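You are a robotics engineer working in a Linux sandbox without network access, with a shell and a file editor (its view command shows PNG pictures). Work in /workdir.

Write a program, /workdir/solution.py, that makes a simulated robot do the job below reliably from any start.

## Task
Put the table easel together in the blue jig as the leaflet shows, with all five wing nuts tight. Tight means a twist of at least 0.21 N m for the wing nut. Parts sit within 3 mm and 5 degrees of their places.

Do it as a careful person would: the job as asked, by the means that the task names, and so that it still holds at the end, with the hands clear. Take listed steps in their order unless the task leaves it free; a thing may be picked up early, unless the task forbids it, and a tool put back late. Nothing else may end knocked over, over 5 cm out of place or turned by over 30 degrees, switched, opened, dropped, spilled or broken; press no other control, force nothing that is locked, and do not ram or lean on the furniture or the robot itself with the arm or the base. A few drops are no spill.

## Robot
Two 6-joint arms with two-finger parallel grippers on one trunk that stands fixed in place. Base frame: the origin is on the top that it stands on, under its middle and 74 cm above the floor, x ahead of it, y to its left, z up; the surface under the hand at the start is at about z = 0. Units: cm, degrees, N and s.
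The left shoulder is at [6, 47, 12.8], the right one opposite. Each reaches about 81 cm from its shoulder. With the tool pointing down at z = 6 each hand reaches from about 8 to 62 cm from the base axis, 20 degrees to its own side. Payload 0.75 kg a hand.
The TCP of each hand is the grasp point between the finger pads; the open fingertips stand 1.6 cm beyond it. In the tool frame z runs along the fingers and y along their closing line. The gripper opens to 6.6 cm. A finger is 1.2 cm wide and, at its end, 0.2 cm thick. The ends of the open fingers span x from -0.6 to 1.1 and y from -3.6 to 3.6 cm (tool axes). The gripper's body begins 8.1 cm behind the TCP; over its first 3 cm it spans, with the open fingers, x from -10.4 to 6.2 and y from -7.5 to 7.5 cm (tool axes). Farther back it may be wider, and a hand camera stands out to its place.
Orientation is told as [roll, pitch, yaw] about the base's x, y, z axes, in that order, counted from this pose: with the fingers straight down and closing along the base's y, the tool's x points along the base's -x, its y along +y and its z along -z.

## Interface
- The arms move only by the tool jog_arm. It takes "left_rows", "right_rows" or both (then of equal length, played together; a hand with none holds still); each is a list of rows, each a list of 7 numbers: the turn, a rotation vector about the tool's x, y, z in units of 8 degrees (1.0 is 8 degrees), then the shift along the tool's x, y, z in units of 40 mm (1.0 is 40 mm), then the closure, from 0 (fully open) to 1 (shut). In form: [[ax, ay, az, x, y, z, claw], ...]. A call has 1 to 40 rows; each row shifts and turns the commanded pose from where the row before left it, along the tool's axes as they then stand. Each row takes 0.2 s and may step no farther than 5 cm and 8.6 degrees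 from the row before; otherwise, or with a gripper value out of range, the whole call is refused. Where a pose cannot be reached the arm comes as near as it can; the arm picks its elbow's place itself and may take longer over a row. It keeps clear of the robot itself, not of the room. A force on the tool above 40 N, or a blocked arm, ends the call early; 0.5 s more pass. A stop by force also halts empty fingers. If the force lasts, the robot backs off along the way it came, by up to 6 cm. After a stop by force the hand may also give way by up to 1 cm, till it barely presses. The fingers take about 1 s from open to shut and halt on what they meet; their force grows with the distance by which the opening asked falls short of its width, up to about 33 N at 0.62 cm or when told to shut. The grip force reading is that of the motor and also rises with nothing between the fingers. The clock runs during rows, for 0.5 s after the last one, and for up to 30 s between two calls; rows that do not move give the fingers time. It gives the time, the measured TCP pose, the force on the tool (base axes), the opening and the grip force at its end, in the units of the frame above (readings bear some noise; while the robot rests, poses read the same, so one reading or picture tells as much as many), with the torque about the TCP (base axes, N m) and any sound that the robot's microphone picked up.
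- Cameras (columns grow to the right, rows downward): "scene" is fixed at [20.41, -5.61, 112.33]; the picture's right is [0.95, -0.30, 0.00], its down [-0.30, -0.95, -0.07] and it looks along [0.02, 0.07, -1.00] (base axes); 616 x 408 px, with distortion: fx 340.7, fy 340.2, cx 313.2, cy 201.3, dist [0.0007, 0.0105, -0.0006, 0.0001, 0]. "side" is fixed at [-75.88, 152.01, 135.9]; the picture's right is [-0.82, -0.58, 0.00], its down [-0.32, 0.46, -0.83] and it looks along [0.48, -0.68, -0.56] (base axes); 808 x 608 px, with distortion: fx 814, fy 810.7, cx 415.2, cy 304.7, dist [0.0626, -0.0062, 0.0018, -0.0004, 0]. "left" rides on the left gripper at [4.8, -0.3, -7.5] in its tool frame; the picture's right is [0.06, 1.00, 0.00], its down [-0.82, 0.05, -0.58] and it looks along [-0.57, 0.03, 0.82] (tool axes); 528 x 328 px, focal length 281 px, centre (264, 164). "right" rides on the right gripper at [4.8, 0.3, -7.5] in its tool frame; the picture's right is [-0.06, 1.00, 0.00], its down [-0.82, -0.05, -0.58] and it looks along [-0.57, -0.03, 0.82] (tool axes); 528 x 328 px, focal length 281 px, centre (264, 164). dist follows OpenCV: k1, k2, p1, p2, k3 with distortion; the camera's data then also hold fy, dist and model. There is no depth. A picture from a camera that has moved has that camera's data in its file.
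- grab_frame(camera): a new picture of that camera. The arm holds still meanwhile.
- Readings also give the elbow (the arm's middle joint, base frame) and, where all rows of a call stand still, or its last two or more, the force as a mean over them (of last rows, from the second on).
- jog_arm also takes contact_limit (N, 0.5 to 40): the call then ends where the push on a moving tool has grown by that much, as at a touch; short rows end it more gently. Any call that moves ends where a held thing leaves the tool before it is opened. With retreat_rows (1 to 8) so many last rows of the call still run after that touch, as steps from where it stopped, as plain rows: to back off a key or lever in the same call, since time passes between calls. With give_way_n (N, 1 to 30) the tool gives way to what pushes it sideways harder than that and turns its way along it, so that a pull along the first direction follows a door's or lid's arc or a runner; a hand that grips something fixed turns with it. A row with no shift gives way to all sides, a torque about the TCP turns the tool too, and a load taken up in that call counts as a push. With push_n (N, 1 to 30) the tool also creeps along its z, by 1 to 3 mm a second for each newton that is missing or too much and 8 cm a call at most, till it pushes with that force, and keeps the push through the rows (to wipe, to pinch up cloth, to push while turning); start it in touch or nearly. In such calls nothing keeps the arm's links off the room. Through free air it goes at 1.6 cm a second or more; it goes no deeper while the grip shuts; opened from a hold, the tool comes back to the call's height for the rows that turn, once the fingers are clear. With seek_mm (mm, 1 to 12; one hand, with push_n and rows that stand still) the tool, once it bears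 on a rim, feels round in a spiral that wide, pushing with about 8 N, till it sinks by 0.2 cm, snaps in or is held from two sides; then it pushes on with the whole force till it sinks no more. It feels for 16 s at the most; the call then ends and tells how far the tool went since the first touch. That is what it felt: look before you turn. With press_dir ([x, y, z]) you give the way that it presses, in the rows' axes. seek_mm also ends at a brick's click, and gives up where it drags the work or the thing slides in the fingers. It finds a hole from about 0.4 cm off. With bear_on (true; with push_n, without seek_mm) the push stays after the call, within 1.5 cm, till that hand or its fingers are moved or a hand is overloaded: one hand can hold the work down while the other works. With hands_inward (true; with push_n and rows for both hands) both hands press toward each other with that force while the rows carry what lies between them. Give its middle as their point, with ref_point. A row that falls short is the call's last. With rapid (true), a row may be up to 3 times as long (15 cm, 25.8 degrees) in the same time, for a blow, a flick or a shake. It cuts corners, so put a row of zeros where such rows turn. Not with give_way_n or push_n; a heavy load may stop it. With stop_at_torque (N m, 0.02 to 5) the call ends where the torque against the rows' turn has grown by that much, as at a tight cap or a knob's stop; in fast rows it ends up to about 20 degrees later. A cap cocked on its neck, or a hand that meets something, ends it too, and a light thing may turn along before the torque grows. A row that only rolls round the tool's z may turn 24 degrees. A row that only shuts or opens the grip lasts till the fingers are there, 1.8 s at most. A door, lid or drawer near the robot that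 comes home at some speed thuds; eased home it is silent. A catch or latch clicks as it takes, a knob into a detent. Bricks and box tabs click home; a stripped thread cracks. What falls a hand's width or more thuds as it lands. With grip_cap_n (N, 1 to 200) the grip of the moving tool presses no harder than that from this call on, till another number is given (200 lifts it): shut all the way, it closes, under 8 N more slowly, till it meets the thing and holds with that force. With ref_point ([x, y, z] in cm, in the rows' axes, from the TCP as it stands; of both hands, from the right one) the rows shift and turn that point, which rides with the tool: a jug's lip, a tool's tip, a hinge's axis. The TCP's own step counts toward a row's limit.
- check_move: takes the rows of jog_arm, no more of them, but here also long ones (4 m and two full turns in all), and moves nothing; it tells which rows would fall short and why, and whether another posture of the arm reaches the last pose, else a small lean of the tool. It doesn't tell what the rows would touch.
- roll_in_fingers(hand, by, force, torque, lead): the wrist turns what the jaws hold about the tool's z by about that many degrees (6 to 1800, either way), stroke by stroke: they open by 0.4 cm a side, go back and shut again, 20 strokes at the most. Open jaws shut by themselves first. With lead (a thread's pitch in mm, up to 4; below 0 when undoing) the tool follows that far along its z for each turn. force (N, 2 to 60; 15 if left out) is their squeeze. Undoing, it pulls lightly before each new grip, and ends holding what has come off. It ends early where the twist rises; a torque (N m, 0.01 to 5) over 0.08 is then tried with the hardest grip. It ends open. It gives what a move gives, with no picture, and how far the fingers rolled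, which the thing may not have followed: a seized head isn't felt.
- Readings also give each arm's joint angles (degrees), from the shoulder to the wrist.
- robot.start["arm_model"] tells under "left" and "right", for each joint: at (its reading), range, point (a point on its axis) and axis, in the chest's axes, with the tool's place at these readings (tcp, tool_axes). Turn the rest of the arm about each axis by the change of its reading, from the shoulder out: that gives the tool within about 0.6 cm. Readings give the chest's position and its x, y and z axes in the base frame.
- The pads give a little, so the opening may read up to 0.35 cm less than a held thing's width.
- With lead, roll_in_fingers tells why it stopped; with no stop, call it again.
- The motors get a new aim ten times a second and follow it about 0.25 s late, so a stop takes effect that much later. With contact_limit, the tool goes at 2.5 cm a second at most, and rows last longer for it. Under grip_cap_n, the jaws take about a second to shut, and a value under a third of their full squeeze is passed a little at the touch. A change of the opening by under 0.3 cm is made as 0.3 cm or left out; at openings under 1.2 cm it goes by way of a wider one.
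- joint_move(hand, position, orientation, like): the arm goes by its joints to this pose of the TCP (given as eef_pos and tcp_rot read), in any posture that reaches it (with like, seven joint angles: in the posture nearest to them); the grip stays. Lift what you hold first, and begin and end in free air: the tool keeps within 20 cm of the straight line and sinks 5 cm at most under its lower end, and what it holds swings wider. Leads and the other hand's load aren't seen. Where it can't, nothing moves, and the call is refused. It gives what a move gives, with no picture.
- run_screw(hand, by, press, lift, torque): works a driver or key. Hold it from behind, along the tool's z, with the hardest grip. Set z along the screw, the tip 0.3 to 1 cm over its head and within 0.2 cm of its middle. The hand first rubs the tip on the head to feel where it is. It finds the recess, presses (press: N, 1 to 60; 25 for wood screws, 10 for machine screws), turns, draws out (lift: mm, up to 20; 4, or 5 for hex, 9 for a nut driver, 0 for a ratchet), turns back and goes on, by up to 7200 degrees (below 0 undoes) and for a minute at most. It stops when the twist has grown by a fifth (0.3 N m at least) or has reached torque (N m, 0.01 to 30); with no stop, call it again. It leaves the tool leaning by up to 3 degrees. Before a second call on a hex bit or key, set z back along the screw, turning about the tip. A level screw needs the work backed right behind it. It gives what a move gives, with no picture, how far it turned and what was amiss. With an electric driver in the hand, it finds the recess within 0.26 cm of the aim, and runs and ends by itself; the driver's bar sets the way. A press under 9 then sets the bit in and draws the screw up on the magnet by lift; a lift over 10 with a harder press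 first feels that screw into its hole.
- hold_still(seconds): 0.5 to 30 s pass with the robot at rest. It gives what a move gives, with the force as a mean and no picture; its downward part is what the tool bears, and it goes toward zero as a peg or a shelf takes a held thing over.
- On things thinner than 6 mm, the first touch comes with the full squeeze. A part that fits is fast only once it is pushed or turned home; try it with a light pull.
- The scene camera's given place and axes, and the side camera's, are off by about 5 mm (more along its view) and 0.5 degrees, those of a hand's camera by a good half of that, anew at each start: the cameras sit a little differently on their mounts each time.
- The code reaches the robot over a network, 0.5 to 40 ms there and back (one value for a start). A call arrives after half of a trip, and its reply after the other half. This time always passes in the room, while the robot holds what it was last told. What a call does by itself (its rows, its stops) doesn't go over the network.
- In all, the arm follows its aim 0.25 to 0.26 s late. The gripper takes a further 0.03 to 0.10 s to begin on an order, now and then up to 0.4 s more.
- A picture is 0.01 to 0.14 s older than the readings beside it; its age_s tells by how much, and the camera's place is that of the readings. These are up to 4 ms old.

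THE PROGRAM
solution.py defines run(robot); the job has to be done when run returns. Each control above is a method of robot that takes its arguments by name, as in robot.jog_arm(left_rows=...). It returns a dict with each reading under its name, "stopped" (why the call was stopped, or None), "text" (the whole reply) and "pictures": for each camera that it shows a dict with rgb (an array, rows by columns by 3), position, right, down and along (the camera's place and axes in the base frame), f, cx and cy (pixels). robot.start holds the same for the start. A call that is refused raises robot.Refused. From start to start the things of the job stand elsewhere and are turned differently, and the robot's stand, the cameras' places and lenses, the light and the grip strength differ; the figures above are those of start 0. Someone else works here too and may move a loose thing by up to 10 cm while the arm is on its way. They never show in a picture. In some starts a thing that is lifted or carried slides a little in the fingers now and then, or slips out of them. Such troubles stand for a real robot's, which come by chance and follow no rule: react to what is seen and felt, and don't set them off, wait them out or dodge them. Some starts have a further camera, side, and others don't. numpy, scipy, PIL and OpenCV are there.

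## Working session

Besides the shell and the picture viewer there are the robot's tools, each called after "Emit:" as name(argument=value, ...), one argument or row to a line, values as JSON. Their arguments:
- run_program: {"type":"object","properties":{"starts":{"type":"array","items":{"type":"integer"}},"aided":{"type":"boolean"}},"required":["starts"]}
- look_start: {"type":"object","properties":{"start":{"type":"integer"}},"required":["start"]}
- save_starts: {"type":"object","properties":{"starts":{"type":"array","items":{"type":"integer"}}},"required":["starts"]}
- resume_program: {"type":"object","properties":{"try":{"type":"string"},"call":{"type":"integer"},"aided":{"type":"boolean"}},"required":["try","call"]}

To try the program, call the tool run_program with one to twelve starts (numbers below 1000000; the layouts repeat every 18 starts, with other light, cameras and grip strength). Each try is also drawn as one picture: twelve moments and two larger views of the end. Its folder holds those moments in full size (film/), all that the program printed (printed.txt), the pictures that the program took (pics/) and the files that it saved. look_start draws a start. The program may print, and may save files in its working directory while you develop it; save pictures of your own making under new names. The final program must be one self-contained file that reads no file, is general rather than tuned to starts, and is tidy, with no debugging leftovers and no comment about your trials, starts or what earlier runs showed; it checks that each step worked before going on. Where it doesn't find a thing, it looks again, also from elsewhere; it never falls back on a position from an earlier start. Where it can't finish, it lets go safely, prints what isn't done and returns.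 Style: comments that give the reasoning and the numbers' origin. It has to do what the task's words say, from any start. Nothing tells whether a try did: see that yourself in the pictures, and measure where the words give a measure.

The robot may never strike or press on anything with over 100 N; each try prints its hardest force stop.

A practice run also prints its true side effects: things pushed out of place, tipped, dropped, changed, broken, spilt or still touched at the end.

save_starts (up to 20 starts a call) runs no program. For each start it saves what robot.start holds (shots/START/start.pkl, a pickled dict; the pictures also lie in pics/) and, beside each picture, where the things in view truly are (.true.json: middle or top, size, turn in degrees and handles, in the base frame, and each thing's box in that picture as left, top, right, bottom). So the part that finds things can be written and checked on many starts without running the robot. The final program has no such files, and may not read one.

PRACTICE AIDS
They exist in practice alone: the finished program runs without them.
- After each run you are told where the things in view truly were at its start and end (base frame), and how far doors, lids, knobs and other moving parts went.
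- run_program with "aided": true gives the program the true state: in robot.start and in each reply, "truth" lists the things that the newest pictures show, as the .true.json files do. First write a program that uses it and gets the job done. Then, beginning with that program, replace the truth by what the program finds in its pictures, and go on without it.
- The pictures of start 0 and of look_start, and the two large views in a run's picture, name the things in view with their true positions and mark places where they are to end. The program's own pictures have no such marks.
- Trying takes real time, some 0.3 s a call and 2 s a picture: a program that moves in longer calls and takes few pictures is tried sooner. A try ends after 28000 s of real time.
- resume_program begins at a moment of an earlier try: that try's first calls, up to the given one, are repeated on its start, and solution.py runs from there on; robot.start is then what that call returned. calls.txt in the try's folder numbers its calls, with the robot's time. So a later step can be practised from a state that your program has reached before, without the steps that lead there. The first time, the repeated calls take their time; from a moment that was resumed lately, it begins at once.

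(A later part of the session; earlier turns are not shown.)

```bash
cd /workdir && ls . src dev runs && cat src/10_space.py src/20_shapes.py
```

```text
.:
dev
pics
runs
shots
solution.py
src
start0
v

dev:
G.pkl
G2.pkl
arm0.py
base0.py
build.py
cal.pkl
cams4.pkl
cams5.pkl
collect.py
core.py
crop.py
fing.pkl
fit.py
geo.py
geofit.py
kin.py
logw.py
mont.py
off.py
par.py
plot.py
rl.py
t1.py
t2.py
t3.py
t3b.py
t4.py
t5.py
t6.py
t7.py
t8.py
t9.py

runs:
002_start1
003_start11
004_start11
005_start13
005_start26
005_start8
006_start11
007_start11
008_start7
009_start7
010_start104
010_start123
010_start143
010_start146
010_start18
010_start40
010_start60
010_start81

src:
10_space.py
20_shapes.py
30_sight.py
35_find.py
40_arm.py
import cv2
import numpy as np
from scipy.optimize import least_squares
from scipy.spatial import ConvexHull

# ------------------------------------------------------------------ poses
# A pose is a 4 x 4 matrix; lengths are in cm, angles in radians.

X, Y, Z = np.eye(3)
DEG = np.pi / 180


def turn(v):
    """The rotation matrix of a rotation vector."""
    return cv2.Rodrigues(np.asarray(v, float))[0]


def turn_of(R):
    """The rotation vector of a rotation matrix."""
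    v = np.array([R[2, 1] - R[1, 2], R[0, 2] - R[2, 0], R[1, 0] - R[0, 1]]) / 2
    cos = (np.trace(R[:3, :3]) - 1) / 2
    if cos < -0.9:
        return cv2.Rodrigues(np.ascontiguousarray(R[:3, :3]))[0].ravel()
    return v / np.sinc(np.arctan2(norm(v), cos) / np.pi)


def norm(v):
    return np.linalg.norm(v, axis=-1)


def unit(v):
    return v / (norm(v)[..., None] + 1e-12)


def pose(p=(0, 0, 0), R=np.eye(3)):
    T = np.eye(4)
    T[:3, :3], T[:3, 3] = R, p
    return T


def level(x, y, z, yaw=0.0):
    return pose((x, y, z), turn(Z * yaw))


def inv(T):
    return pose(-T[:3, :3].T @ T[:3, 3], T[:3, :3].T)


def app(T, points):
    return np.asarray(points) @ T[:3, :3].T + T[:3, 3]


def moved(T, step, pivot=None):
    """T shifted by step[:3] and turned by step[3:] about a pivot (its origin if none)."""
    pivot = T[:3, 3] if pivot is None else pivot
    R = turn(step[3:]) if len(step) > 3 else np.eye(3)
    return pose(R @ (T[:3, 3] - pivot) + pivot + step[:3], R @ T[:3, :3])


def gap(A, B):
    """The step that moved() needs to take pose B to pose A."""
    return np.r_[A[:3, 3] - B[:3, 3], turn_of(A[:3, :3] @ B[:3, :3].T)]


def heading(v):
    return np.arctan2(v[1], v[0])


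# ------------------------------------------------------------------ kinematics
# Link lengths and joint ranges are those of robot.start["arm_model"]. Joint
# angles are counted alike on both arms here, the elbow's from square.

DOWN = np.diag([-1.0, 1.0, -1.0])        # the tool's axes at roll, pitch, yaw = 0
FLANGE = turn(Y * -90 * DEG) @ DOWN
SHOULDER = {"left": np.array([6, 47, 12.8]), "right": np.array([6, -47, 12.8])}
UPPER_ARM, FOREARM, HAND = np.array([6.0, 0, 30]), 30.0, 19.975
LOWEST = np.array([-175, -104, -65, -120, 12, -175]) * DEG
HIGHEST = np.array([175, 70, 88, 120, 126, 175]) * DEG


def elbow_of(side, q):
    return SHOULDER[side] + turn(Z * q[0]) @ turn(Y * q[1]) @ UPPER_ARM


def tool_of(side, q):
    fore = turn(Z * q[0]) @ turn(Y * (q[1] + q[2]))
    hand = fore @ turn(X * q[3]) @ turn(Y * q[4]) @ turn(X * q[5])
    return pose(elbow_of(side, q) + fore[:, 0] * FOREARM + hand[:, 0] * HAND, hand @ FLANGE)


def joints_of(side, T):
    """Joint angles, elbow up. Out of reach the elbow comes out straight, beyond its range."""
    hand = T[:3, :3] @ FLANGE.T
    wrist = T[:3, 3] - hand[:, 0] * HAND - SHOULDER[side]
    upper = norm(UPPER_ARM)
    bend = np.arccos(np.clip((wrist @ wrist - upper ** 2 - FOREARM ** 2) / (2 * upper * FOREARM), -1, 1))
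    rise = np.arctan2(wrist[2], norm(wrist[:2])) + np.arctan2(FOREARM * np.sin(bend), upper + FOREARM * np.cos(bend))
    shoulder = np.arctan2(UPPER_ARM[2], UPPER_ARM[0]) - rise
    M = (turn(Z * heading(wrist)) @ turn(Y * (bend - rise))).T @ hand
    return np.array([heading(wrist), shoulder, bend - rise - shoulder, np.arctan2(M[1, 0], -M[2, 0]),
                     np.arccos(np.clip(M[0, 0], -1, 1)), np.arctan2(M[0, 1], M[0, 2])])


def hanging(yaw, lean=(0, 0, 0)):
    """Tool axes with the fingers down and the camera looking toward yaw, then leant by a rotation vector."""
    return turn(lean) @ turn(Z * yaw) @ DOWN


# ------------------------------------------------------------------ shapes
# Every thing is a set of convex solids, each of one material. Sizes were
# measured by fitting these models to hand-camera pictures from many sides.

TABLE, WOOD, BLUE, GREY, BLACK, BRASS, STEEL, HOLE = range(8)
COLOURS = [(105, 115, 92), (205, 160, 105), (75, 100, 130), (95, 85, 85),
           (40, 38, 38), (150, 105, 30), (140, 140, 140), (45, 30, 20)]


class Solid:
    """A convex solid: its faces as planes, and points along its edges.

    An edge point is a row of place, tangent, the two faces' normals, and a
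    flag for the shallow edges of round things, which show only in outline."""

    def __init__(self, corners, material, step=0.35):
        corners = np.array(corners, float)
        hull = ConvexHull(corners)
        self.material = material
        self.corners = corners[hull.vertices]
        self.middle = self.corners.mean(0)
        self.radius = norm(self.corners - self.middle).max()
        self.planes = hull.equations[np.unique(np.round(hull.equations, 4) + 0.0, axis=0, return_index=True)[1]]
        edges = []
        for face, (ends, neighbours) in enumerate(zip(hull.simplices, hull.neighbors)):
            for k, other in enumerate(neighbours):
                n1, n2 = hull.equations[face, :3], hull.equations[other, :3]
                if other > face and n1 @ n2 < 0.9999:
                    a, b = corners[ends[k - 1]], corners[ends[k - 2]]
                    n = max(1, round(norm(b - a) / step))
                    edges += [[*(a + (b - a) * (i + 0.5) / n), *unit(b - a), *n1, *n2, n1 @ n2 > 0.9]
                              for i in range(n)]
        self.edges = np.array(edges, float)

    def depth_along(self, eye, rays):
        """Where each ray from the eye enters the solid; infinite for those that miss."""
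        slope = rays @ self.planes[:, :3].T
        t = -(self.planes[:, :3] @ eye + self.planes[:, 3]) / np.where(slope == 0, 1e-9, slope)
        enter, leave = np.where(slope < 0, t, 0).max(1), np.where(slope >= 0, t, np.inf).min(1)
        return np.where(leave - enter > 0.03, enter, np.inf)

    def distance(self, points):
        """How far outside the solid the points lie (a little short of it off edges); negative inside."""
        return (points @ self.planes[:, :3].T + self.planes[:, 3]).max(-1)


class Shape:
    """Solids, and round holes given as (x, z of the mouth, radius, +1 or -1 as it faces up or down)."""

    def __init__(self, solids, holes=()):
        self.solids = solids
        a = np.arange(12) * 30 * DEG
        c, s, o = np.cos(a), np.sin(a), np.zeros(12)
        rims = [np.stack([x + r * c, r * s, z + o, -s, c, o, o, o, up + o, o, o, up + o, o], 1)
                for x, z, r, up in holes]
        self.edges = np.vstack([solid.edges for solid in solids] + rims)
        self.owner = np.concatenate([np.full(len(solid.edges), k) for k, solid in enumerate(solids)]
                                    + [np.full(12, -1)] * len(rims))
        self.material = np.array([solid.material for solid in solids] + [HOLE])[self.owner]
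        self.corners = np.vstack([solid.corners for solid in solids])
        self.middle = (self.corners.min(0) + self.corners.max(0)) / 2
        self.radius = norm(self.corners - self.middle).max()


def box(xs, ys, zs):
    return [(x, y, z) for x in xs for y in ys for z in zs]


def disc(x, z, r, n=16):
    return [(x + r * np.cos(a), r * np.sin(a), z) for a in np.arange(n) * 2 * np.pi / n]


def peg(x, foot, length, r, material=STEEL):
    top = foot + length
    return Solid(disc(x, foot, r) + disc(x, top - 0.1, r) + disc(x, top, r - 0.1), material)


def through(x, thickness, r):
    return [(x, thickness, r, 1), (x, 0, r, -1)]


# The jig's x runs from the ledge's seat to the head rail's; the origin is
# under the middle of its plate.
PLATE, RISER = 1.46, 3.6             # heights of the two seats
LEDGE_X, HEAD_X = -9.0, 9.07
LEDGE_HEIGHT, RAIL_HEIGHT = 3.4, 1.2
LEDGE_STUD, HEAD_STUD = 9.2, 6.0     # the outer studs' distance from the middle
STUD, LONG_STUD, DOWEL = 1.85, 2.45, 1.0
SLAT, LEAF = 1.08, 0.15              # thickness of legs and mast, and of the prop's brass leaf
BOARD = 1.1
OPEN = 6.6


def jig_shape():
    def guide(xs, ys, z):
        xs, ys = sorted(xs), sorted(ys)
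        return Solid(box(xs, ys, (z, z + 0.7))
                     + box((xs[0] + 0.2, xs[1] - 0.2), (ys[0] + 0.2, ys[1] - 0.2), (z + 0.9,)), WOOD)

    solids = [Solid(box((-15, 15), (-13.5, 13.5), (0, PLATE)), BLUE, 0.6),
              Solid(box((HEAD_X - 2.4, HEAD_X + 2.4), (-9.5, 9.5), (PLATE, RISER)), WOOD)]
    for x, z, half_width, half_length in ((HEAD_X, RISER, 1.14, 8.1), (LEDGE_X, PLATE, 1.04, 11.08)):
        for s in (1, -1):
            cheek = s * (half_length - 3.55), s * (half_length - 0.55)
            solids += [guide((x + t * half_width, x + t * (half_width + 1.12)), cheek, z) for t in (1, -1)]
            solids.append(guide((x - 1.2, x + 1.2), (s * half_length, s * (half_length + 1.12)), z))
    return Shape(solids)


def nut_shape():
    wing = [(0.5, 0.68), (0.7, 0.35), (1.35, 0.75), (1.6, 1.35), (1.45, 1.8), (0.95, 1.7)]
    solids = [Solid(disc(0, 0, 0.7, 20) + disc(0, NUT_BODY, 0.7, 20), BRASS, 0.2)]
    solids += [Solid([(s * x, y, z) for x, z in wing for y in (-0.15, 0.15)], BRASS, 0.2) for s in (1, -1)]
    return Shape(solids, through(0, NUT_BODY, 0.3))


TIP, TIP_X = 1.67, 0.33              # a fingertip's edge lies this far along the tool's z; its middle, along x
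FINGERTIP = box((TIP_X - 0.48, TIP_X + 0.48), (0.01, 0.25), (TIP,))


def paired(pieces, opening):
    return [Solid([(x, s * (opening / 2 + y), z) for x, y, z in piece], BLACK, 0.15) for piece in pieces for s in (1, -1)]


def finger_shape(opening):
    """Both fingers in the tool frame, as far as they hide the picture: a tapering blade and a round knuckle."""
    blade = FINGERTIP + box((2.04,), (0.6, 3.0), (-4.5,)) + box((-2.95, 1.0), (0.78, 3.6), (-6,))
    knuckle = [(x, y, z) for y in (0.65, 2.6) for x, z in
               ((1.9, -3.9), (2.4, -4.3), (2.6, -4.8), (2.6, -5.4), (2.3, -5.8), (1.5, -6.6), (1.0, -4.3), (0, -7))]
    return Shape(paired((blade, knuckle), opening))


def blade_outline():
    """The straight part of the open fingers' outline, which shows where the camera sits on the hand."""
    solids = paired([FINGERTIP + box((-1.95, 1.79), (0.51, 2.44), (-3.27,))], OPEN)
    for solid in solids:
        solid.edges = solid.edges[solid.edges[:, 2] > -2.2]
        solid.edges[:, 12] = 1
    return Shape(solids)


# Rails run along their own x, studs up. Slats have their origin under the
# hole that goes on the head rail, and reach along -x to the ledge.
NUT_BODY = 0.7
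LEG_HOLE, MAST_HOLE = -18.3, -18.05
SHAPES = {
    "jig": jig_shape(),
    "head rail": Shape([Solid(box((-8, 8), (-1.1, 1.1), (0, RAIL_HEIGHT)), WOOD), peg(0, RAIL_HEIGHT, LONG_STUD, 0.25)]
                       + [peg(x, RAIL_HEIGHT, STUD, 0.25) for x in (-HEAD_STUD, HEAD_STUD)]),
    "ledge": Shape([Solid(box((-11, 11), (-1, 1), (0, LEDGE_HEIGHT)), WOOD), peg(0, LEDGE_HEIGHT, DOWEL, 0.28, WOOD)]
                   + [peg(x, LEDGE_HEIGHT, STUD, 0.25) for x in (-LEDGE_STUD, LEDGE_STUD)]),
    "leg": Shape([Solid(box((-23.0, 2.13), (-1, 1), (0, SLAT)), WOOD), Solid(box((-23.97, -23.0), (-1, 1), (0, SLAT)), BLACK)],
                 through(0, SLAT, 0.31) + through(LEG_HOLE, SLAT, 0.31)),
    "mast": Shape([Solid(box((-19.36, 5.2), (-1.1, 1.1), (0, SLAT)), WOOD),
                   Solid(box((5.2, 5.8), (-1.1, 1.1), (0, SLAT)) + box((6.94,), (-0.3, 0.3), (0.2, 0.9)), BRASS)],
                  through(0, SLAT, 0.31) + through(MAST_HOLE, SLAT, 0.31)),
    "prop": Shape([Solid(box((-22.2, -3.15), (-0.94, 0.94), (0, 0.95)), WOOD),
                   Solid(box((-23.1, -22.2), (-0.94, 0.94), (0, 0.95)), BLACK),
                   Solid(box((-3.0, 1.03), (-1, 1), (0, LEAF)), BRASS)], through(0, LEAF, 0.31)),
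    "washer": Shape([Solid(disc(0, 0, 0.9, 24) + disc(0, 0.3, 0.9, 24), STEEL, 0.2)], through(0, 0.3, 0.3)),
    "nut": nut_shape(),
    "rail board": Shape([Solid(box((-14, 14), (-11.5, 11.5), (0, BOARD)), GREY, 0.6)]),
    "leg board": Shape([Solid(box((-15.5, 15.5), (-11.5, 11.5), (0, BOARD)), GREY, 0.6)]),
}


class Thing:
    def __init__(self, kind, T, shape=None):
        self.kind, self.T, self.shape = kind, T, shape or SHAPES[kind]

    @property
    def middle(self):
        return app(self.T, self.shape.middle)

    def distance(self, points):
        own = app(inv(self.T), points)
        return np.min([solid.distance(own) for solid in self.shape.solids], 0)
```

```bash
cd /workdir && cat src/30_sight.py src/35_find.py
```

```text
# ------------------------------------------------------------------ measuring in pictures

def tones(rgb):
    """Log brightness and two log colour ratios: their steps at an edge change little with light or colour cast."""
    r, g, b = np.moveaxis(np.log(np.asarray(rgb, np.float32) + 12), -1, 0)
    return np.stack([(r + g + b) * 0.117, (r - b) * 0.7, (g - (r + b) / 2) * 1.4], -1)


TONES = tones(COLOURS)


class View:
    """A hand-camera picture, with the camera's pose T and the mask of what the fingers leave open."""

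    def __init__(self, picture, opening):
        self.rgb, self.opening = picture["rgb"], opening
        self.f, self.centre = picture["f"], np.array([picture["cx"], picture["cy"]]) - 0.5
        self.size = np.array(self.rgb.shape[1::-1])
        self.tones = cv2.GaussianBlur(tones(self.rgb), (0, 0), 0.7)
        u, _, v = np.linalg.svd(np.stack([picture["right"], picture["down"], picture["along"]], 1))
        self.T = self.read = pose(picture["position"], u @ v)
        self.open = np.ones(self.rgb.shape[:2], bool)

    def place(self, tool, mount, margin=4):
        self.tool, self.T = tool, tool @ mount
        fingers = self.cover(Thing("fingers", tool, finger_shape(self.opening)))
        self.open = cv2.dilate(fingers, np.ones((2 * margin + 1,) * 2)) == 0

    def pixel(self, points):
        own = app(inv(self.T), points)
        return own[..., :2] / np.maximum(own[..., 2:], 0.1) * self.f + self.centre

    def point(self, pixel, z):
        """Where a pixel's ray meets height z."""
        ray = self.T[:3, :3] @ np.r_[(pixel - self.centre) / self.f, 1]
        return self.T[:3, 3] + ray * (z - self.T[2, 3]) / ray[2]

    def shows(self, pixels):
        u, v = np.moveaxis(np.clip(pixels, 0, self.size - 1).astype(int), -1, 0)
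        return ((pixels > 3) & (pixels < self.size - 4)).all(-1) & self.open[v, u]

    def cover(self, thing, materials=None):
        """The thing's silhouette as a mask."""
        mask = np.zeros(self.open.shape, np.uint8)
        for solid in thing.shape.solids:
            if materials is None or solid.material in materials:
                outline = np.clip(self.pixel(app(thing.T, solid.corners)), -3000, 3000) * 8
                cv2.fillConvexPoly(mask, cv2.convexHull(outline.astype(np.int32)), 1, shift=3)
        return mask

    def look_up(self, layer, pixels):
        pixels = pixels.astype(np.float32)
        return cv2.remap(layer, pixels[..., 0], pixels[..., 1], cv2.INTER_LINEAR, borderMode=cv2.BORDER_REPLICATE)


class Outline:
    """The edge points of a thing that a view should show, and the step of tone expected across each."""

    def __init__(self, view, thing, world, every=1):
        self.view, self.thing = view, thing
        shape, eye = thing.shape, view.T[:3, 3]
        edges = shape.edges
        toward = app(inv(thing.T), eye) - edges[:, :3]
        first, second = (toward * edges[:, 6:9]).sum(1) > 0, (toward * edges[:, 9:12]).sum(1) > 0
        rim = first != second
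        chosen = np.flatnonzero(np.where(edges[:, 12] > 0, rim, first | second))[::every]
        chosen = chosen[view.shows(view.pixel(app(thing.T, edges[chosen, :3])))]

        # Cast a ray through each point: it tells what hides the point, or else what lies behind it.
        points = app(thing.T, edges[chosen, :3])
        rays = unit(points - eye)
        nearest, behind = np.full(len(chosen), np.inf), np.full(len(chosen), TABLE)
        for other in [thing] + [t for t in world if t is not thing]:
            own_eye, own_rays = app(inv(other.T), eye), rays @ other.T[:3, :3]
            to = other.shape.middle - own_eye
            if not (to @ to - (own_rays @ to) ** 2 < other.shape.radius ** 2).any():
                continue
            for k, solid in enumerate(other.shape.solids):
                to = solid.middle - own_eye
                near = to @ to - (own_rays @ to) ** 2 < solid.radius ** 2
                near = np.flatnonzero(near & (shape.owner[chosen] != k) if other is thing else near)
                if len(near):
                    depth = solid.depth_along(own_eye, own_rays[near])
                    behind[near[depth < nearest[near]]] = solid.material
                    nearest[near] = np.minimum(depth, nearest[near])

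        edges, own, hole = edges[chosen], shape.material[chosen], shape.material[chosen] == HOLE
        outward = np.where(hole[:, None], np.cross(edges[:, 3:6], Z), edges[:, 6:9] + edges[:, 9:12])
        at = view.pixel(points)
        along = view.pixel(app(thing.T, edges[:, :3] + 0.01 * edges[:, 3:6])) - at
        across = unit(along[:, ::-1] * (1, -1))
        out = view.pixel(app(thing.T, edges[:, :3] + 0.01 * outward)) - at
        across *= np.where((out * across).sum(1) < 0, -1, 1)[:, None]
        keep = (nearest > norm(points - eye) - 0.12) & (norm(along) > 0.02)
        step = np.where((rim[chosen] | hole)[:, None], TONES[behind] - TONES[own], 0)
        self.index, self.points, self.across = chosen[keep], edges[keep, :3], across[keep]
        self.step, self.plain, self.hole = unit(step[keep]), norm(step[keep]) < 1e-3, hole[keep]

    def measure(self, radius):
        """Search across each edge. Gives the misses in pixels, their weights, and their change per cm of shift."""
        view, across = self.view, self.across
        points = app(self.thing.T, self.points)
        offsets = np.arange(-radius - 1.5, radius + 1.51, 0.5)
        line = view.pixel(points)[:, None] + across[:, None] * offsets[:, None]
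        profile = sum(view.look_up(view.tones, line + k * across[:, None, ::-1] * (1, -1)) for k in (-1, 0, 1)) / 3
        slope = profile[:, 2:] - profile[:, :-2]
        # Between two faces of one material either may be the brighter.
        strength = np.where(self.plain[:, None], abs(slope[..., 0]), (slope * self.step[:, None]).sum(2))
        before, middle, after, offsets = strength[:, :-2], strength[:, 1:-1], strength[:, 2:], offsets[2:-2]
        peaks = np.where((middle > before) & (middle >= after), middle * np.exp(-(offsets / radius) ** 2), 0)
        best = np.arange(len(points)), peaks.argmax(1)
        a, b, c = before[best], middle[best], after[best]
        miss = offsets[best[1]] + np.clip((a - c) / (a - 2 * b + c - 1e-9), -1, 1) / 4
        # Grain alone gives steps of about 0.008; clear edges give 0.04 and more.
        weight = np.clip((b - 0.008) / 0.03, 0, 1) * (peaks[best] > 0) * np.where(self.plain, 0.5 * (radius <= 4), 1)
        own = app(inv(view.T), points)
        gradient = np.c_[across, -(across * own[:, :2]).sum(1) / own[:, 2]] / own[:, 2:] * view.f
        return miss, weight, gradient @ view.T[:3, :3].T, points


class Fit:
    """Moves things as one rigid group until their edges lie on those in the pictures.

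    pairs lists (view, thing); doubt gives the prior's deviations, three in cm
    and three in degrees, about the first thing's middle and along the given
    axes; radii are the search widths in pixels, round by round. Afterwards
    score is the share of the outline that was found in place, count the number
    of its points, and information the inverse covariance of the group's pose."""

    def __init__(self, pairs, world, doubt, radii=(6, 4, 3, 2, 2), axes=np.eye(3), every=1):
        things = list({id(thing): thing for _, thing in pairs}.values())
        frame = np.kron(np.eye(2), axes)
        prior = frame @ np.diag(1 / (np.array(doubt) * [1, 1, 1, DEG, DEG, DEG]) ** 2) @ frame.T
        gone = np.zeros(6)
        self.score, self.count, self.information = 0.0, 0, prior
        for k, radius in enumerate(radii):
            if k % 2 == 0:
                self.outlines = [Outline(view, thing, world, every) for view, thing in pairs]
                self.outlines = [outline for outline in self.outlines if len(outline.points)]
            if not self.outlines:
                return
            miss, weight, gradient, points = map(np.concatenate, zip(*(o.measure(radius) for o in self.outlines)))
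            pivot = things[0].middle
            J = np.hstack([gradient, np.cross(points - pivot, gradient)])
            step = np.zeros(6)
            for _ in range(5):
                # Neighbouring points share their errors, so each counts for a third.
                robust = weight / (1 + ((miss - J @ step) * 4 / radius) ** 2) / 3
                self.information = prior + (J.T * robust) @ J
                step = np.linalg.solve(self.information, (J.T * robust) @ miss - prior @ gone)
            gone += step
            for thing in things:
                thing.T = moved(thing.T, step, pivot)
        clear = ~np.concatenate([o.plain for o in self.outlines])
        self.found = (weight > 0.25) & (abs(miss - J @ step) < 1)
        self.count = clear.sum()
        self.score = self.found[clear].sum() / max(1, self.count)


# ------------------------------------------------------------------ finding things

class Plan:
    """A top view of part of the table: a grid whose rows go along x and whose columns go along y."""

    def __init__(self, low, high, cell):
        self.low, self.cell = np.array(low, float), cell
        self.grid = np.stack(np.meshgrid(*(np.arange(a, b, cell) for a, b in zip(low, high)), indexing="ij"), -1)

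    def gather(self, view, layer, z):
        """A picture's layer laid out on the plane at height z; NaN where the picture does not show it."""
        pixels = view.pixel(np.dstack([self.grid, np.full(self.grid.shape[:2], z)]))
        return np.where(view.shows(pixels), view.look_up(layer, pixels), np.nan)

    def oblongs(self, evidence, length, width, rim, yaws, count):
        """The best places (score, x, y, yaw) for an oblong that has evidence (0 to 1) inside and none in its rim."""
        signed = np.nan_to_num(2 * evidence - 1).astype(np.float32)
        reach = int((np.hypot(length, width) / 2 + 1.5 * rim) / self.cell)
        dx, dy = np.mgrid[-reach:reach + 1, -reach:reach + 1] * self.cell
        scores = []
        for yaw in yaws:
            along, across = abs(dx * np.cos(yaw) + dy * np.sin(yaw)), abs(dy * np.cos(yaw) - dx * np.sin(yaw))
            out = np.maximum(along - length / 2, across - width / 2)
            inner, outer = (out < 0) & (out > -rim), (out > 0) & (out < rim)
            kernel = (inner / inner.sum() - outer / outer.sum()) / 2
            scores.append(cv2.filter2D(signed, -1, kernel.astype(np.float32), borderType=cv2.BORDER_CONSTANT))
        best, which = np.max(scores, 0), np.argmax(scores, 0)
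        places = []
        for _ in range(count):
            cell = np.unravel_index(best.argmax(), best.shape)
            yaw = yaws[which[cell]]
            places.append((best[cell], *self.grid[cell], yaw))
            along, across = np.moveaxis(abs((self.grid - self.grid[cell]) @ turn(Z * yaw)[:2, :2]), -1, 0)
            best[(along < length / 2) & (across < width * 0.75)] = -1
        return places


def ramp(value, low, high):
    return np.clip((value - low) / (high - low), 0, 1)


def find_jig(view):
    """The jig, as the blue plate with the wooden riser, in a view that may still be some degrees off."""
    plan = Plan((0, -35), (62, 28), 0.4)
    blue = plan.gather(view, ramp(-view.tones[..., 1], -0.03, 0.08), PLATE)
    (_, x, y, yaw), = plan.oblongs(blue, 30, 27, 2.5, np.arange(-44, 45, 2) * DEG, 1)
    return Thing("jig", level(x, y, 0, yaw))
```

```bash
cd /workdir && cat src/40_arm.py; cat dev/build.py dev/logw.py dev/collect.py dev/t7.py dev/off.py
```

```text
# ------------------------------------------------------------------ arms

# What must stay clear, in the tool frame: the gripper's body as the task gives
# it, with 1 cm more for the camera block on its -x side, and the wrist behind it.
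HAND_CORNERS = np.array(box((-11.4, 6.2), (-3, 3), (-8.1, -13)) + box((-4, 4), (-7.5, 7.5), (-8.1, -13))
                        + box((-4.5, 4.5), (-4.5, 4.5), (-24,)))


class Trouble(Exception):
    """A step did not work; whoever catches this looks again or gives up."""


class Room:
    """The free space. The bench's corner and the leaflet lie at fixed distances from where the jig was set out."""

    def __init__(self):
        self.jig = None

    def free(self, side, T, q):
        points = app(T, HAND_CORNERS)
        x, y, z = points.T
        jig_x, jig_y = (25, 0) if self.jig is None else self.jig
        wall = jig_y - 57
        behind = np.where(abs(y - jig_y) < 36, jig_x + 15.5 + 0.5 * z, jig_x + 39)
        own_base = (norm(points[:, :2] - SHOULDER[side][:2]) < 9) & (z < 45)
        pole = (norm(points[:, :2]) < 7)
        return (z.min() > 1.0 and y.min() > wall + 1.5 and elbow_of(side, q)[1] > wall + 7
                and (x < behind).all() and not own_base.any() and not pole.any())


class Arm:
    """One arm. Poses given to it and by it are true poses, corrected by its calibration."""

    def __init__(self, robot, side, room):
        self.robot, self.side, self.room = robot, side, room
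        self.offsets, self.shift = np.zeros(6), np.zeros(3)   # of the joints' zeros, and of the arm's foot
        self.take(robot.start)
        self.aim = self.read
        self.given_mount = self.mount = inv(self.read) @ View(robot.start["pictures"][side], self.opening).read
        self.claw = 1 - self.opening / OPEN

    def take(self, reply):
        roll, pitch, yaw = np.array(reply[self.side + "_tcp_rot"]) * DEG
        self.read = pose(reply[self.side + "_eef_pos"], turn(Z * yaw) @ turn(Y * pitch) @ turn(X * roll) @ DOWN)
        self.opening = reply[self.side + "_opening"]
        self.force, self.torque = np.array(reply[self.side + "_force"]), np.array(reply[self.side + "_ft_torque"])

    def as_true(self, T):
        return pose(self.shift) @ tool_of(self.side, joints_of(self.side, T) + self.offsets)

    def as_read(self, T):
        return tool_of(self.side, self.joints(T))

    def joints(self, T):
        return joints_of(self.side, pose(-self.shift) @ T) - self.offsets

    @property
    def T(self):
        return self.as_true(self.read)

    def reaches(self, T, margin=5):
        q = self.joints(T)
        return bool((q > LOWEST + margin * DEG).all() and (q < HIGHEST - margin * DEG).all()
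                    and self.room.free(self.side, T, q))

    # -------------------------------------------------------------- moving

    def play(self, aims, rest=0, **options):
        """Send the tool through these aims (poses as read), one row each, and rest for some rows more."""
        rows = []
        for aim in aims:
            step, self.aim = inv(self.aim) @ aim, aim
            rows.append([*map(float, np.r_[turn_of(step) / DEG / 8, step[:3, 3] / 4, self.claw])])
        rows += [[0, 0, 0, 0, 0, 0, float(self.claw)]] * rest
        for first in range(0, len(rows), 40):
            reply = self.robot.jog_arm(**{self.side + "_rows": rows[first:first + 40]}, **options)
            self.take(reply)
            if reply["stopped"]:
                self.aim = self.read     # a stop drops the command
                return reply["stopped"]
        return None

    def way(self, start, end, step):
        """Aims from start to end: the place goes straight, the axes as the joints take them, so no joint wraps."""
        q0, q1 = joints_of(self.side, start), joints_of(self.side, end)
        fine = np.linspace(0, 1, 25)
        axes = [tool_of(self.side, q0 + s * (q1 - q0))[:3, :3] for s in fine]
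        swing = max(norm(turn_of(a.T @ b)) for a, b in zip(axes, axes[1:])) * 24 / DEG
        n = int(np.ceil(max(norm(end[:3, 3] - start[:3, 3]) / step, swing / 7.5, 1)))
        # Half steps at both ends ease the start and the stop.
        shares = (np.arange(n) + 0.5) / n if n > 2 else np.arange(1, n) / n
        return [pose(start[:3, 3] + s * (end[:3, 3] - start[:3, 3]), tool_of(self.side, q0 + s * (q1 - q0))[:3, :3])
                for s in shares] + [end]

    def go(self, *poses, step=3.5, rest=1):
        aims = [self.aim]
        for T in poses:
            aims += self.way(aims[-1], self.as_read(T), step)
        stopped = self.play(aims[1:], rest)
        if stopped:
            raise Trouble(f"the {self.side} arm was stopped: {stopped}")

    def travel(self, T, height, step=3.5):
        """Up to at least this height, across, and down to T."""
        here = self.as_true(self.aim)
        corners = [moved(P, Z * (height - P[2, 3])) for P in (here, T) if P[2, 3] < height - 0.5]
        self.go(*corners, T, step=step)

    def grip(self, opening, **options):
        self.claw = 1 - opening / OPEN
        self.play([], 1, **options)
        return self.opening

    # -------------------------------------------------------------- seeing

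    def see(self):
        view = View(self.robot.grab_frame(camera=self.side)["pictures"][self.side], self.opening)
        self.settle_view(view)
        return view

    def settle_view(self, view):
        view.place(self.as_true(view.read @ inv(self.given_mount)), self.mount)

    def calibrate_mount(self, views):
        """Find the camera's true place on the hand from the fingers' outline, which all pictures share."""
        fingers = Thing("fingers", np.eye(4), blade_outline())
        for view in views:
            view.T, view.open = self.given_mount, np.ones_like(view.open)
        fit = Fit([(view, fingers) for view in views], [], (0.2, 0.2, 0.2, 0.1, 0.1, 0.1), (24, 20, 14, 10, 6, 4, 3, 2))
        self.mount = inv(fingers.T) @ self.given_mount
        for view in views:
            self.settle_view(view)
        return fit.score

    def calibrate_joints(self, sightings, jig, jig_is_known):
        """Find the joints' zero errors that make all sightings of the jig agree, and the jig's place if it is new.

        A sighting is a view, the jig's pose fitted in it, and that fit's information."""
        terms = []
        for view, seen, information in sightings:
            lever = np.eye(6)
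            lever[:3, 3:] = np.cross(view.T[:3, 3] - app(seen, jig.shape.middle), np.eye(3))
            # Constant zero errors leave about 0.7 mm and 0.15 degrees of a camera's pose unexplained.
            spread = lever @ np.linalg.inv(information) @ lever.T + np.diag([0.07] * 3 + [0.15 * DEG] * 3) ** 2
            terms.append((joints_of(self.side, view.read @ inv(self.given_mount)), inv(seen) @ view.T,
                          np.linalg.cholesky(np.linalg.inv(spread)).T))
        # The first arm sets the frame; the second one's foot may stand a centimetre or two off in it.
        scale = np.r_[np.array([1, 1, 1, 2.5, 2.5, 2.5]) * DEG,
                      (1.5, 1.5, 0.3, 0, 0, 0) if jig_is_known else (0, 0, 0.3, 5, 5, 0.3)]
        flat = level(*jig.T[:2, 3], 0, heading(jig.T[:3, 0]))

        def unpack(x):
            offsets, shift, (dx, dy, yaw) = np.split(x * scale, (6, 9))
            return offsets, shift, moved(flat, np.array([dx, dy, 0, 0, 0, yaw]))

        def misfit(x):
            offsets, shift, T = unpack(x)
            return np.concatenate([x] + [weight @ gap(T @ camera, pose(shift) @ tool_of(self.side, q + offsets) @ self.mount)
                                         for q, camera, weight in terms])

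        solution = least_squares(misfit, np.zeros(12), loss="soft_l1", f_scale=2)
        self.offsets, self.shift, jig.T = unpack(solution.x)
        return np.sqrt(np.mean(solution.fun[12:] ** 2))

    def viewpoint(self, point, R, distance, row=100):
        """The tool pose with axes R whose camera sees the point at this distance, mid-picture in this row."""
        sight = app(self.mount, unit(np.array([0, (row - 164) / 281, 1])) * distance)
        return pose(point - R @ sight, R)

    def glance(self, point, distance, yaw, pitch=0, roll=0, row=100, floor=14):
        """Picture a point from the reachable pose nearest to the one wished for (pitch and roll in degrees)."""
        point = np.asarray(point, float)
        sideways = np.cross(unit((point - SHOULDER[self.side]) * (1, 1, 0)), Z)
        changes = sorted(box((0, 1, -1, 2, -2, 3, -3), (0, 1, -1, 2, -2, 3, 4), (0, 1, 2)), key=lambda c: np.dot(c, c))
        for swing, lean, nearer in changes:
            R = hanging(yaw + swing * 20 * DEG, sideways * lean * 8 * DEG) @ turn(np.array([roll, pitch, 0]) * DEG)
            T = self.viewpoint(point, R, distance * (1 - 0.1 * nearer), row)
            if self.reaches(T):
                self.travel(T, floor)
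                return self.see()
        raise Trouble(f"the {self.side} camera cannot look at {np.round(point)}")

    def bearing(self, point):
        return heading(point - SHOULDER[self.side])

import sys,glob
parts=sorted(glob.glob('/workdir/src/*.py'))
src=''.join(open(f).read() for f in parts)
open('/workdir/dev/core.py','w').write(src)
if len(sys.argv)>1 and sys.argv[1]!='core':
    if sys.argv[1]!='final':
        src+='\n'+open('/workdir/dev/logw.py').read().replace('class Logged','import pickle\nclass Logged')
        for x in sys.argv[1:]: src+='\n'+open(f'/workdir/dev/{x}.py').read()
    open('/workdir/solution.py','w').write(src)
    compile(src,'solution.py','exec')
class Logged:
    """Development only: records every call and reply."""
    def __init__(s, robot):
        s._r = robot; s.start = robot.start; s.Refused = robot.Refused
        s._f = open('log.pkl', 'wb'); s._put('start', {}, robot.start)
    def _put(s, name, kw, r):
        r = dict(r)
        if 'pictures' in r: r['pictures'] = {c: {k: v for k, v in p.items() if k != 'rgb'} for c, p in r['pictures'].items()}
        pickle.dump((name, kw, r), s._f); s._f.flush()
    def note(s, name, **kw): s._put('note', {'name': name}, kw)
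    def __getattr__(s, name):
        fn = getattr(s._r, name)
        def call(**kw):
            r = fn(**kw); s._put(name, kw, r); return r
        return call
def run(robot):
    import time
    t0=time.time()
    robot=Logged(robot); room=Room()
    A={s:Arm(robot,s,room) for s in ('left','right')}
    def park(a):
        s=1 if a.side=='left' else -1
        a.travel(pose((30,s*36,24),hanging(-s*20*DEG)),20)
    park(A['left'])
    for side in ('right','left'):
        a=A[side]; s=1 if side=='left' else -1
        c=np.array([30,-4,1.5]); a.glance(c,36,a.bearing(c),row=130)
        if room.jig is None:
            T=[t for n,kw,r in rl_load() for t in r.get('truth') or [] if t['name']=='easel jig'][0]; room.jig=T['centre'][:2]
        J=np.r_[room.jig,2]
        for x,y,d,sw,pi,ro in ((7,5,21,-55,0,0),(6,-2,24,10,-20,0),(-7,-4,23,-25,0,20),(-7,6,20,60,0,0),(0,6,24,140,15,-15)):
            p=J+(x,s*y,0); a.glance(p,d,a.bearing(p)-s*sw*DEG,pi,ro)
            if sw==60: a.grip(0); a.see(); a.grip(OPEN)
        for k,y in enumerate((24,31,38,45) if s<0 else (25,32,39,46)):
            a.glance(J+(1+6*(-1)**k,s*y,0),38,-s*90*DEG,12,0,row=60)
        park(a)
    print(time.time()-t0)
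def rl_load():
    f=open('log.pkl','rb'); out=[]
    while True:
        try: out.append(pickle.load(f))
        except EOFError: return out
from off import *
out={}
for run in SURV:
    A,V,truth=fake(run); jig=None; t0=time.time()
    for s in ('right','left'):
        a=A[s]; vs=[v for v in V[s][:7] if v.opening>6.5]; a.calibrate_mount(vs[:1]); S=[]; sc=[]; known=jig is not None
        for k,v in enumerate(vs):
            a.settle_view(v)
            seen=find_jig(v) if k==0 else Thing('jig',jig.T)
            if k==0: f=Fit([(v,seen)],[],(2,2,2,4,4,4),(20,16,12,10,8,6,4,3,2,2))
            else: f=Fit([(v,seen)],[],(1,1,1,2,2,2),(14,10,8,6,4,3,2,2))
            sc.append((f.score,f.count)); 
            if jig is None: jig=Thing('jig',seen.T)
            if f.score>.5: 
                import copy; S.append((copy.copy(v),seen.T,f.information)); rms=a.calibrate_joints(S,jig,known)
        a.calibrate_mount(vs); rms=a.calibrate_joints(S,jig,known)
        print(run[-8:],s[0],' '.join(f'{x:.2f}/{n}' for x,n in sc),'off',a.offsets/DEG,a.shift,f'rms {rms:.2f}',jig.T[:2,3],round(heading(jig.T[:,0])/DEG,2))
    out[run]=({s:(A[s].offsets,A[s].shift,A[s].mount) for s in A},jig.T)
print(time.time()-t0)
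pickle.dump(out,open('cal.pkl','wb'))
import sys,glob,os; sys.path.insert(0,'/workdir/dev')
os.environ['OMP_NUM_THREADS']='1'
from core import *
import rl,pickle,time
np.set_printoptions(precision=2,suppress=True,linewidth=200)
SURV=['/workdir/runs/009_start7']+sorted(glob.glob('/workdir/runs/010_*'),key=lambda s:int(s.split('start')[1]))
def fake(run):
    L=rl.load(run); st=L[0][2]
    for p in st['pictures'].values(): p['rgb']=np.zeros((328,528,3),np.uint8)
    class Rb: start=st
    room=Room(); A={s:Arm(Rb,s,room) for s in ('left','right')}
    V={'left':[],'right':[]}; truth={}
    for p in rl.pics(run):
        if p['side'] not in A: continue
        p['rgb']=rl.rgb(p); v=View(p,p['last'][p['side']+'_opening']); v.id=p['id']; v.truth=p['truth']; A[p['side']].settle_view(v); V[p['side']].append(v)
        for t in p['truth'] or []: truth[(t['name'],tuple(np.round(t['centre'])))]=t
    return A,V,list(truth.values())
def draw(view,things,world=None,s=2,found=None):
    im=cv2.resize(view.rgb[...,::-1],None,fx=s,fy=s,interpolation=cv2.INTER_CUBIC)
    for t in things:
        o=Outline(view,t,world if world is not None else things)
        if not len(o.points): continue
        miss,w,_,P=o.measure(3)
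        for u,m,ww,pl in zip((view.pixel(P)+.5)*s-.5,miss,w,o.plain):
            cv2.circle(im,(int(round(u[0]*16)),int(round(u[1]*16))),12,(0,255,0) if abs(m)<1 and ww>.25 else (255,128,0) if pl else (0,0,255),-1,cv2.LINE_AA,4)
    return im
def grid(ims,cols,out='/workdir/v/a.png'):
    h=max(i.shape[0] for i in ims); w=max(i.shape[1] for i in ims); M=np.zeros((-(-len(ims)//cols)*h,cols*w,3),np.uint8)
    for k,i in enumerate(ims): M[k//cols*h:k//cols*h+i.shape[0],k%cols*w:k%cols*w+i.shape[1]]=i
    cv2.imwrite(out,M)
NAME={'picture ledge':'ledge','head rail':'head rail','easel leg':'leg','easel mast':'mast','hinged prop':'prop','thick washer':'washer','wing nut':'nut','rail board':'rail board','leg board':'leg board','easel jig':'jig'}
def true_things(truth,jigT):
    j=[t for t in truth if t['name']=='easel jig'][0]; C=jigT@inv(level(*j['centre'][:2],0,(j['yaw']+90)*DEG)); out=[]
    for t in truth:
        k=NAME.get(t['name'])
        if not k: continue
        yaw=(t['yaw']+(0 if k in('ledge','head rail','nut','washer') else 90))*DEG; R=turn(Z*yaw)
        if k=='nut' or t['tilt']>60: R=R@turn(X*t['tilt']*DEG)
        m=SHAPES[k].middle.copy()
        if k=='prop': m=np.array([-1.02,0,.4])
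        if k=='rail board': m[2]=.95
        th=Thing(k,C@pose(np.array(t['centre'])-R@m,R)); th.tilt=t['tilt']; out.append(th)
    return out
def calibrated(run):
    A,V,truth=fake(run); cal,J=pickle.load(open('/workdir/dev/cal.pkl','rb'))[run]
    for s in A:
        A[s].offsets,A[s].shift,A[s].mount=cal[s]
        for v in V[s]: A[s].settle_view(v)
    return A,V,true_things(truth,J),Thing('jig',J)
def crop(view,point,things,world=None,half=2.4,size=240,text='',dots=True):
    c=view.pixel(point); h=view.f*half/app(inv(view.T),point)[2]; s=size/2/h
    im=cv2.warpAffine(view.rgb[...,::-1],np.array([[-s,0,size/2+s*c[0]],[0,-s,size/2+s*c[1]]]),(size,size),flags=cv2.INTER_CUBIC)
    for t in things if dots else []:
        o=Outline(view,t,world if world is not None else things)
        if not len(o.points): continue
        miss,w,_,P=o.measure(3)
        for u,m,ww,pl in zip(size/2-(view.pixel(P)-c)*s,miss,w,o.plain):
            cv2.circle(im,(int(round(u[0]*16)),int(round(u[1]*16))),16,(0,255,0) if abs(m)<1 and ww>.25 else (255,128,0) if pl else (0,0,255),-1,cv2.LINE_AA,4)
    cv2.putText(im,text,(3,12),0,.4,(0,255,255)); return im
def geofit(make,p,sets,rs,sig=0.3,doubt=(.3,.3,.3,10,10,10)):
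    """sets: list of (thing, [views], world); each view gets its own small shift."""
    from scipy.spatial import cKDTree
    p=np.array(p,float); p0=p.copy()
    for r in rs:
        sh=make(p); key=lambda s:np.c_[s.edges[:,:3],0.2*(s.edges[:,6:9]+s.edges[:,9:12]),s.owner]; D=[]
        for e in np.eye(len(p)):
            s1=make(p+1e-4*e); d,i=cKDTree(key(s1)).query(key(sh)); dd=(s1.edges[i,:3]-sh.edges[:,:3])/1e-4; dd[d>1e-3]=0; D.append(dd)
        D=np.array(D); H=np.eye(len(p))/sig**2; b=H@(p0-p); tot=[]
        for th,vs,W in sets:
            th.shape=sh; Fit([(v,th) for v in vs],W,doubt,(r,r)); n=len(p); N=n+6+3*len(vs); rows=[]
            for k,v in enumerate(vs):
                o=Outline(v,th,W)
                if not len(o.points): continue
                m,w,g,P=o.measure(r); J=np.zeros((len(m),N)); J[:,:n]=np.einsum('kij,ij->ik',D[:,o.index]@th.T[:3,:3].T,g); J[:,n:n+3]=g; J[:,n+3:n+6]=np.cross(P-th.middle,g); J[:,n+6+3*k:n+9+3*k]=-g; rows.append((J,m,w))
            J,m,w0=map(np.concatenate,zip(*rows)); Pr=np.diag(np.r_[np.full(n,1e4),1/(np.array(doubt)*[1,1,1,DEG,DEG,DEG])**2,np.full(3*len(vs),1/.04**2)]); d=np.zeros(N)
            for _ in range(4): w=w0/(1+((m-J@d)*4/r)**2); d=np.linalg.solve(Pr+(J.T*w)@J,(J.T*w)@m)
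            Pr[:n,:n]=0; A=Pr+(J.T*w)@J; g=(J.T*w)@m; K=A[:n,n:]@np.linalg.inv(A[n:,n:]); H+=A[:n,:n]-K@A[n:,:n]; b+=g[:n]-K@g[n:]
            th.T=moved(th.T,d[n:n+6],th.middle)
            for k,v in enumerate(vs): v.T=moved(v.T,d[n+6+3*k:n+9+3*k])
            tot.append((abs(m-J@d)<.7)[w0>.2].mean())
        p+=np.linalg.solve(H,b); print(r,np.mean(tot).round(2),np.round(p,2))
    return p
```

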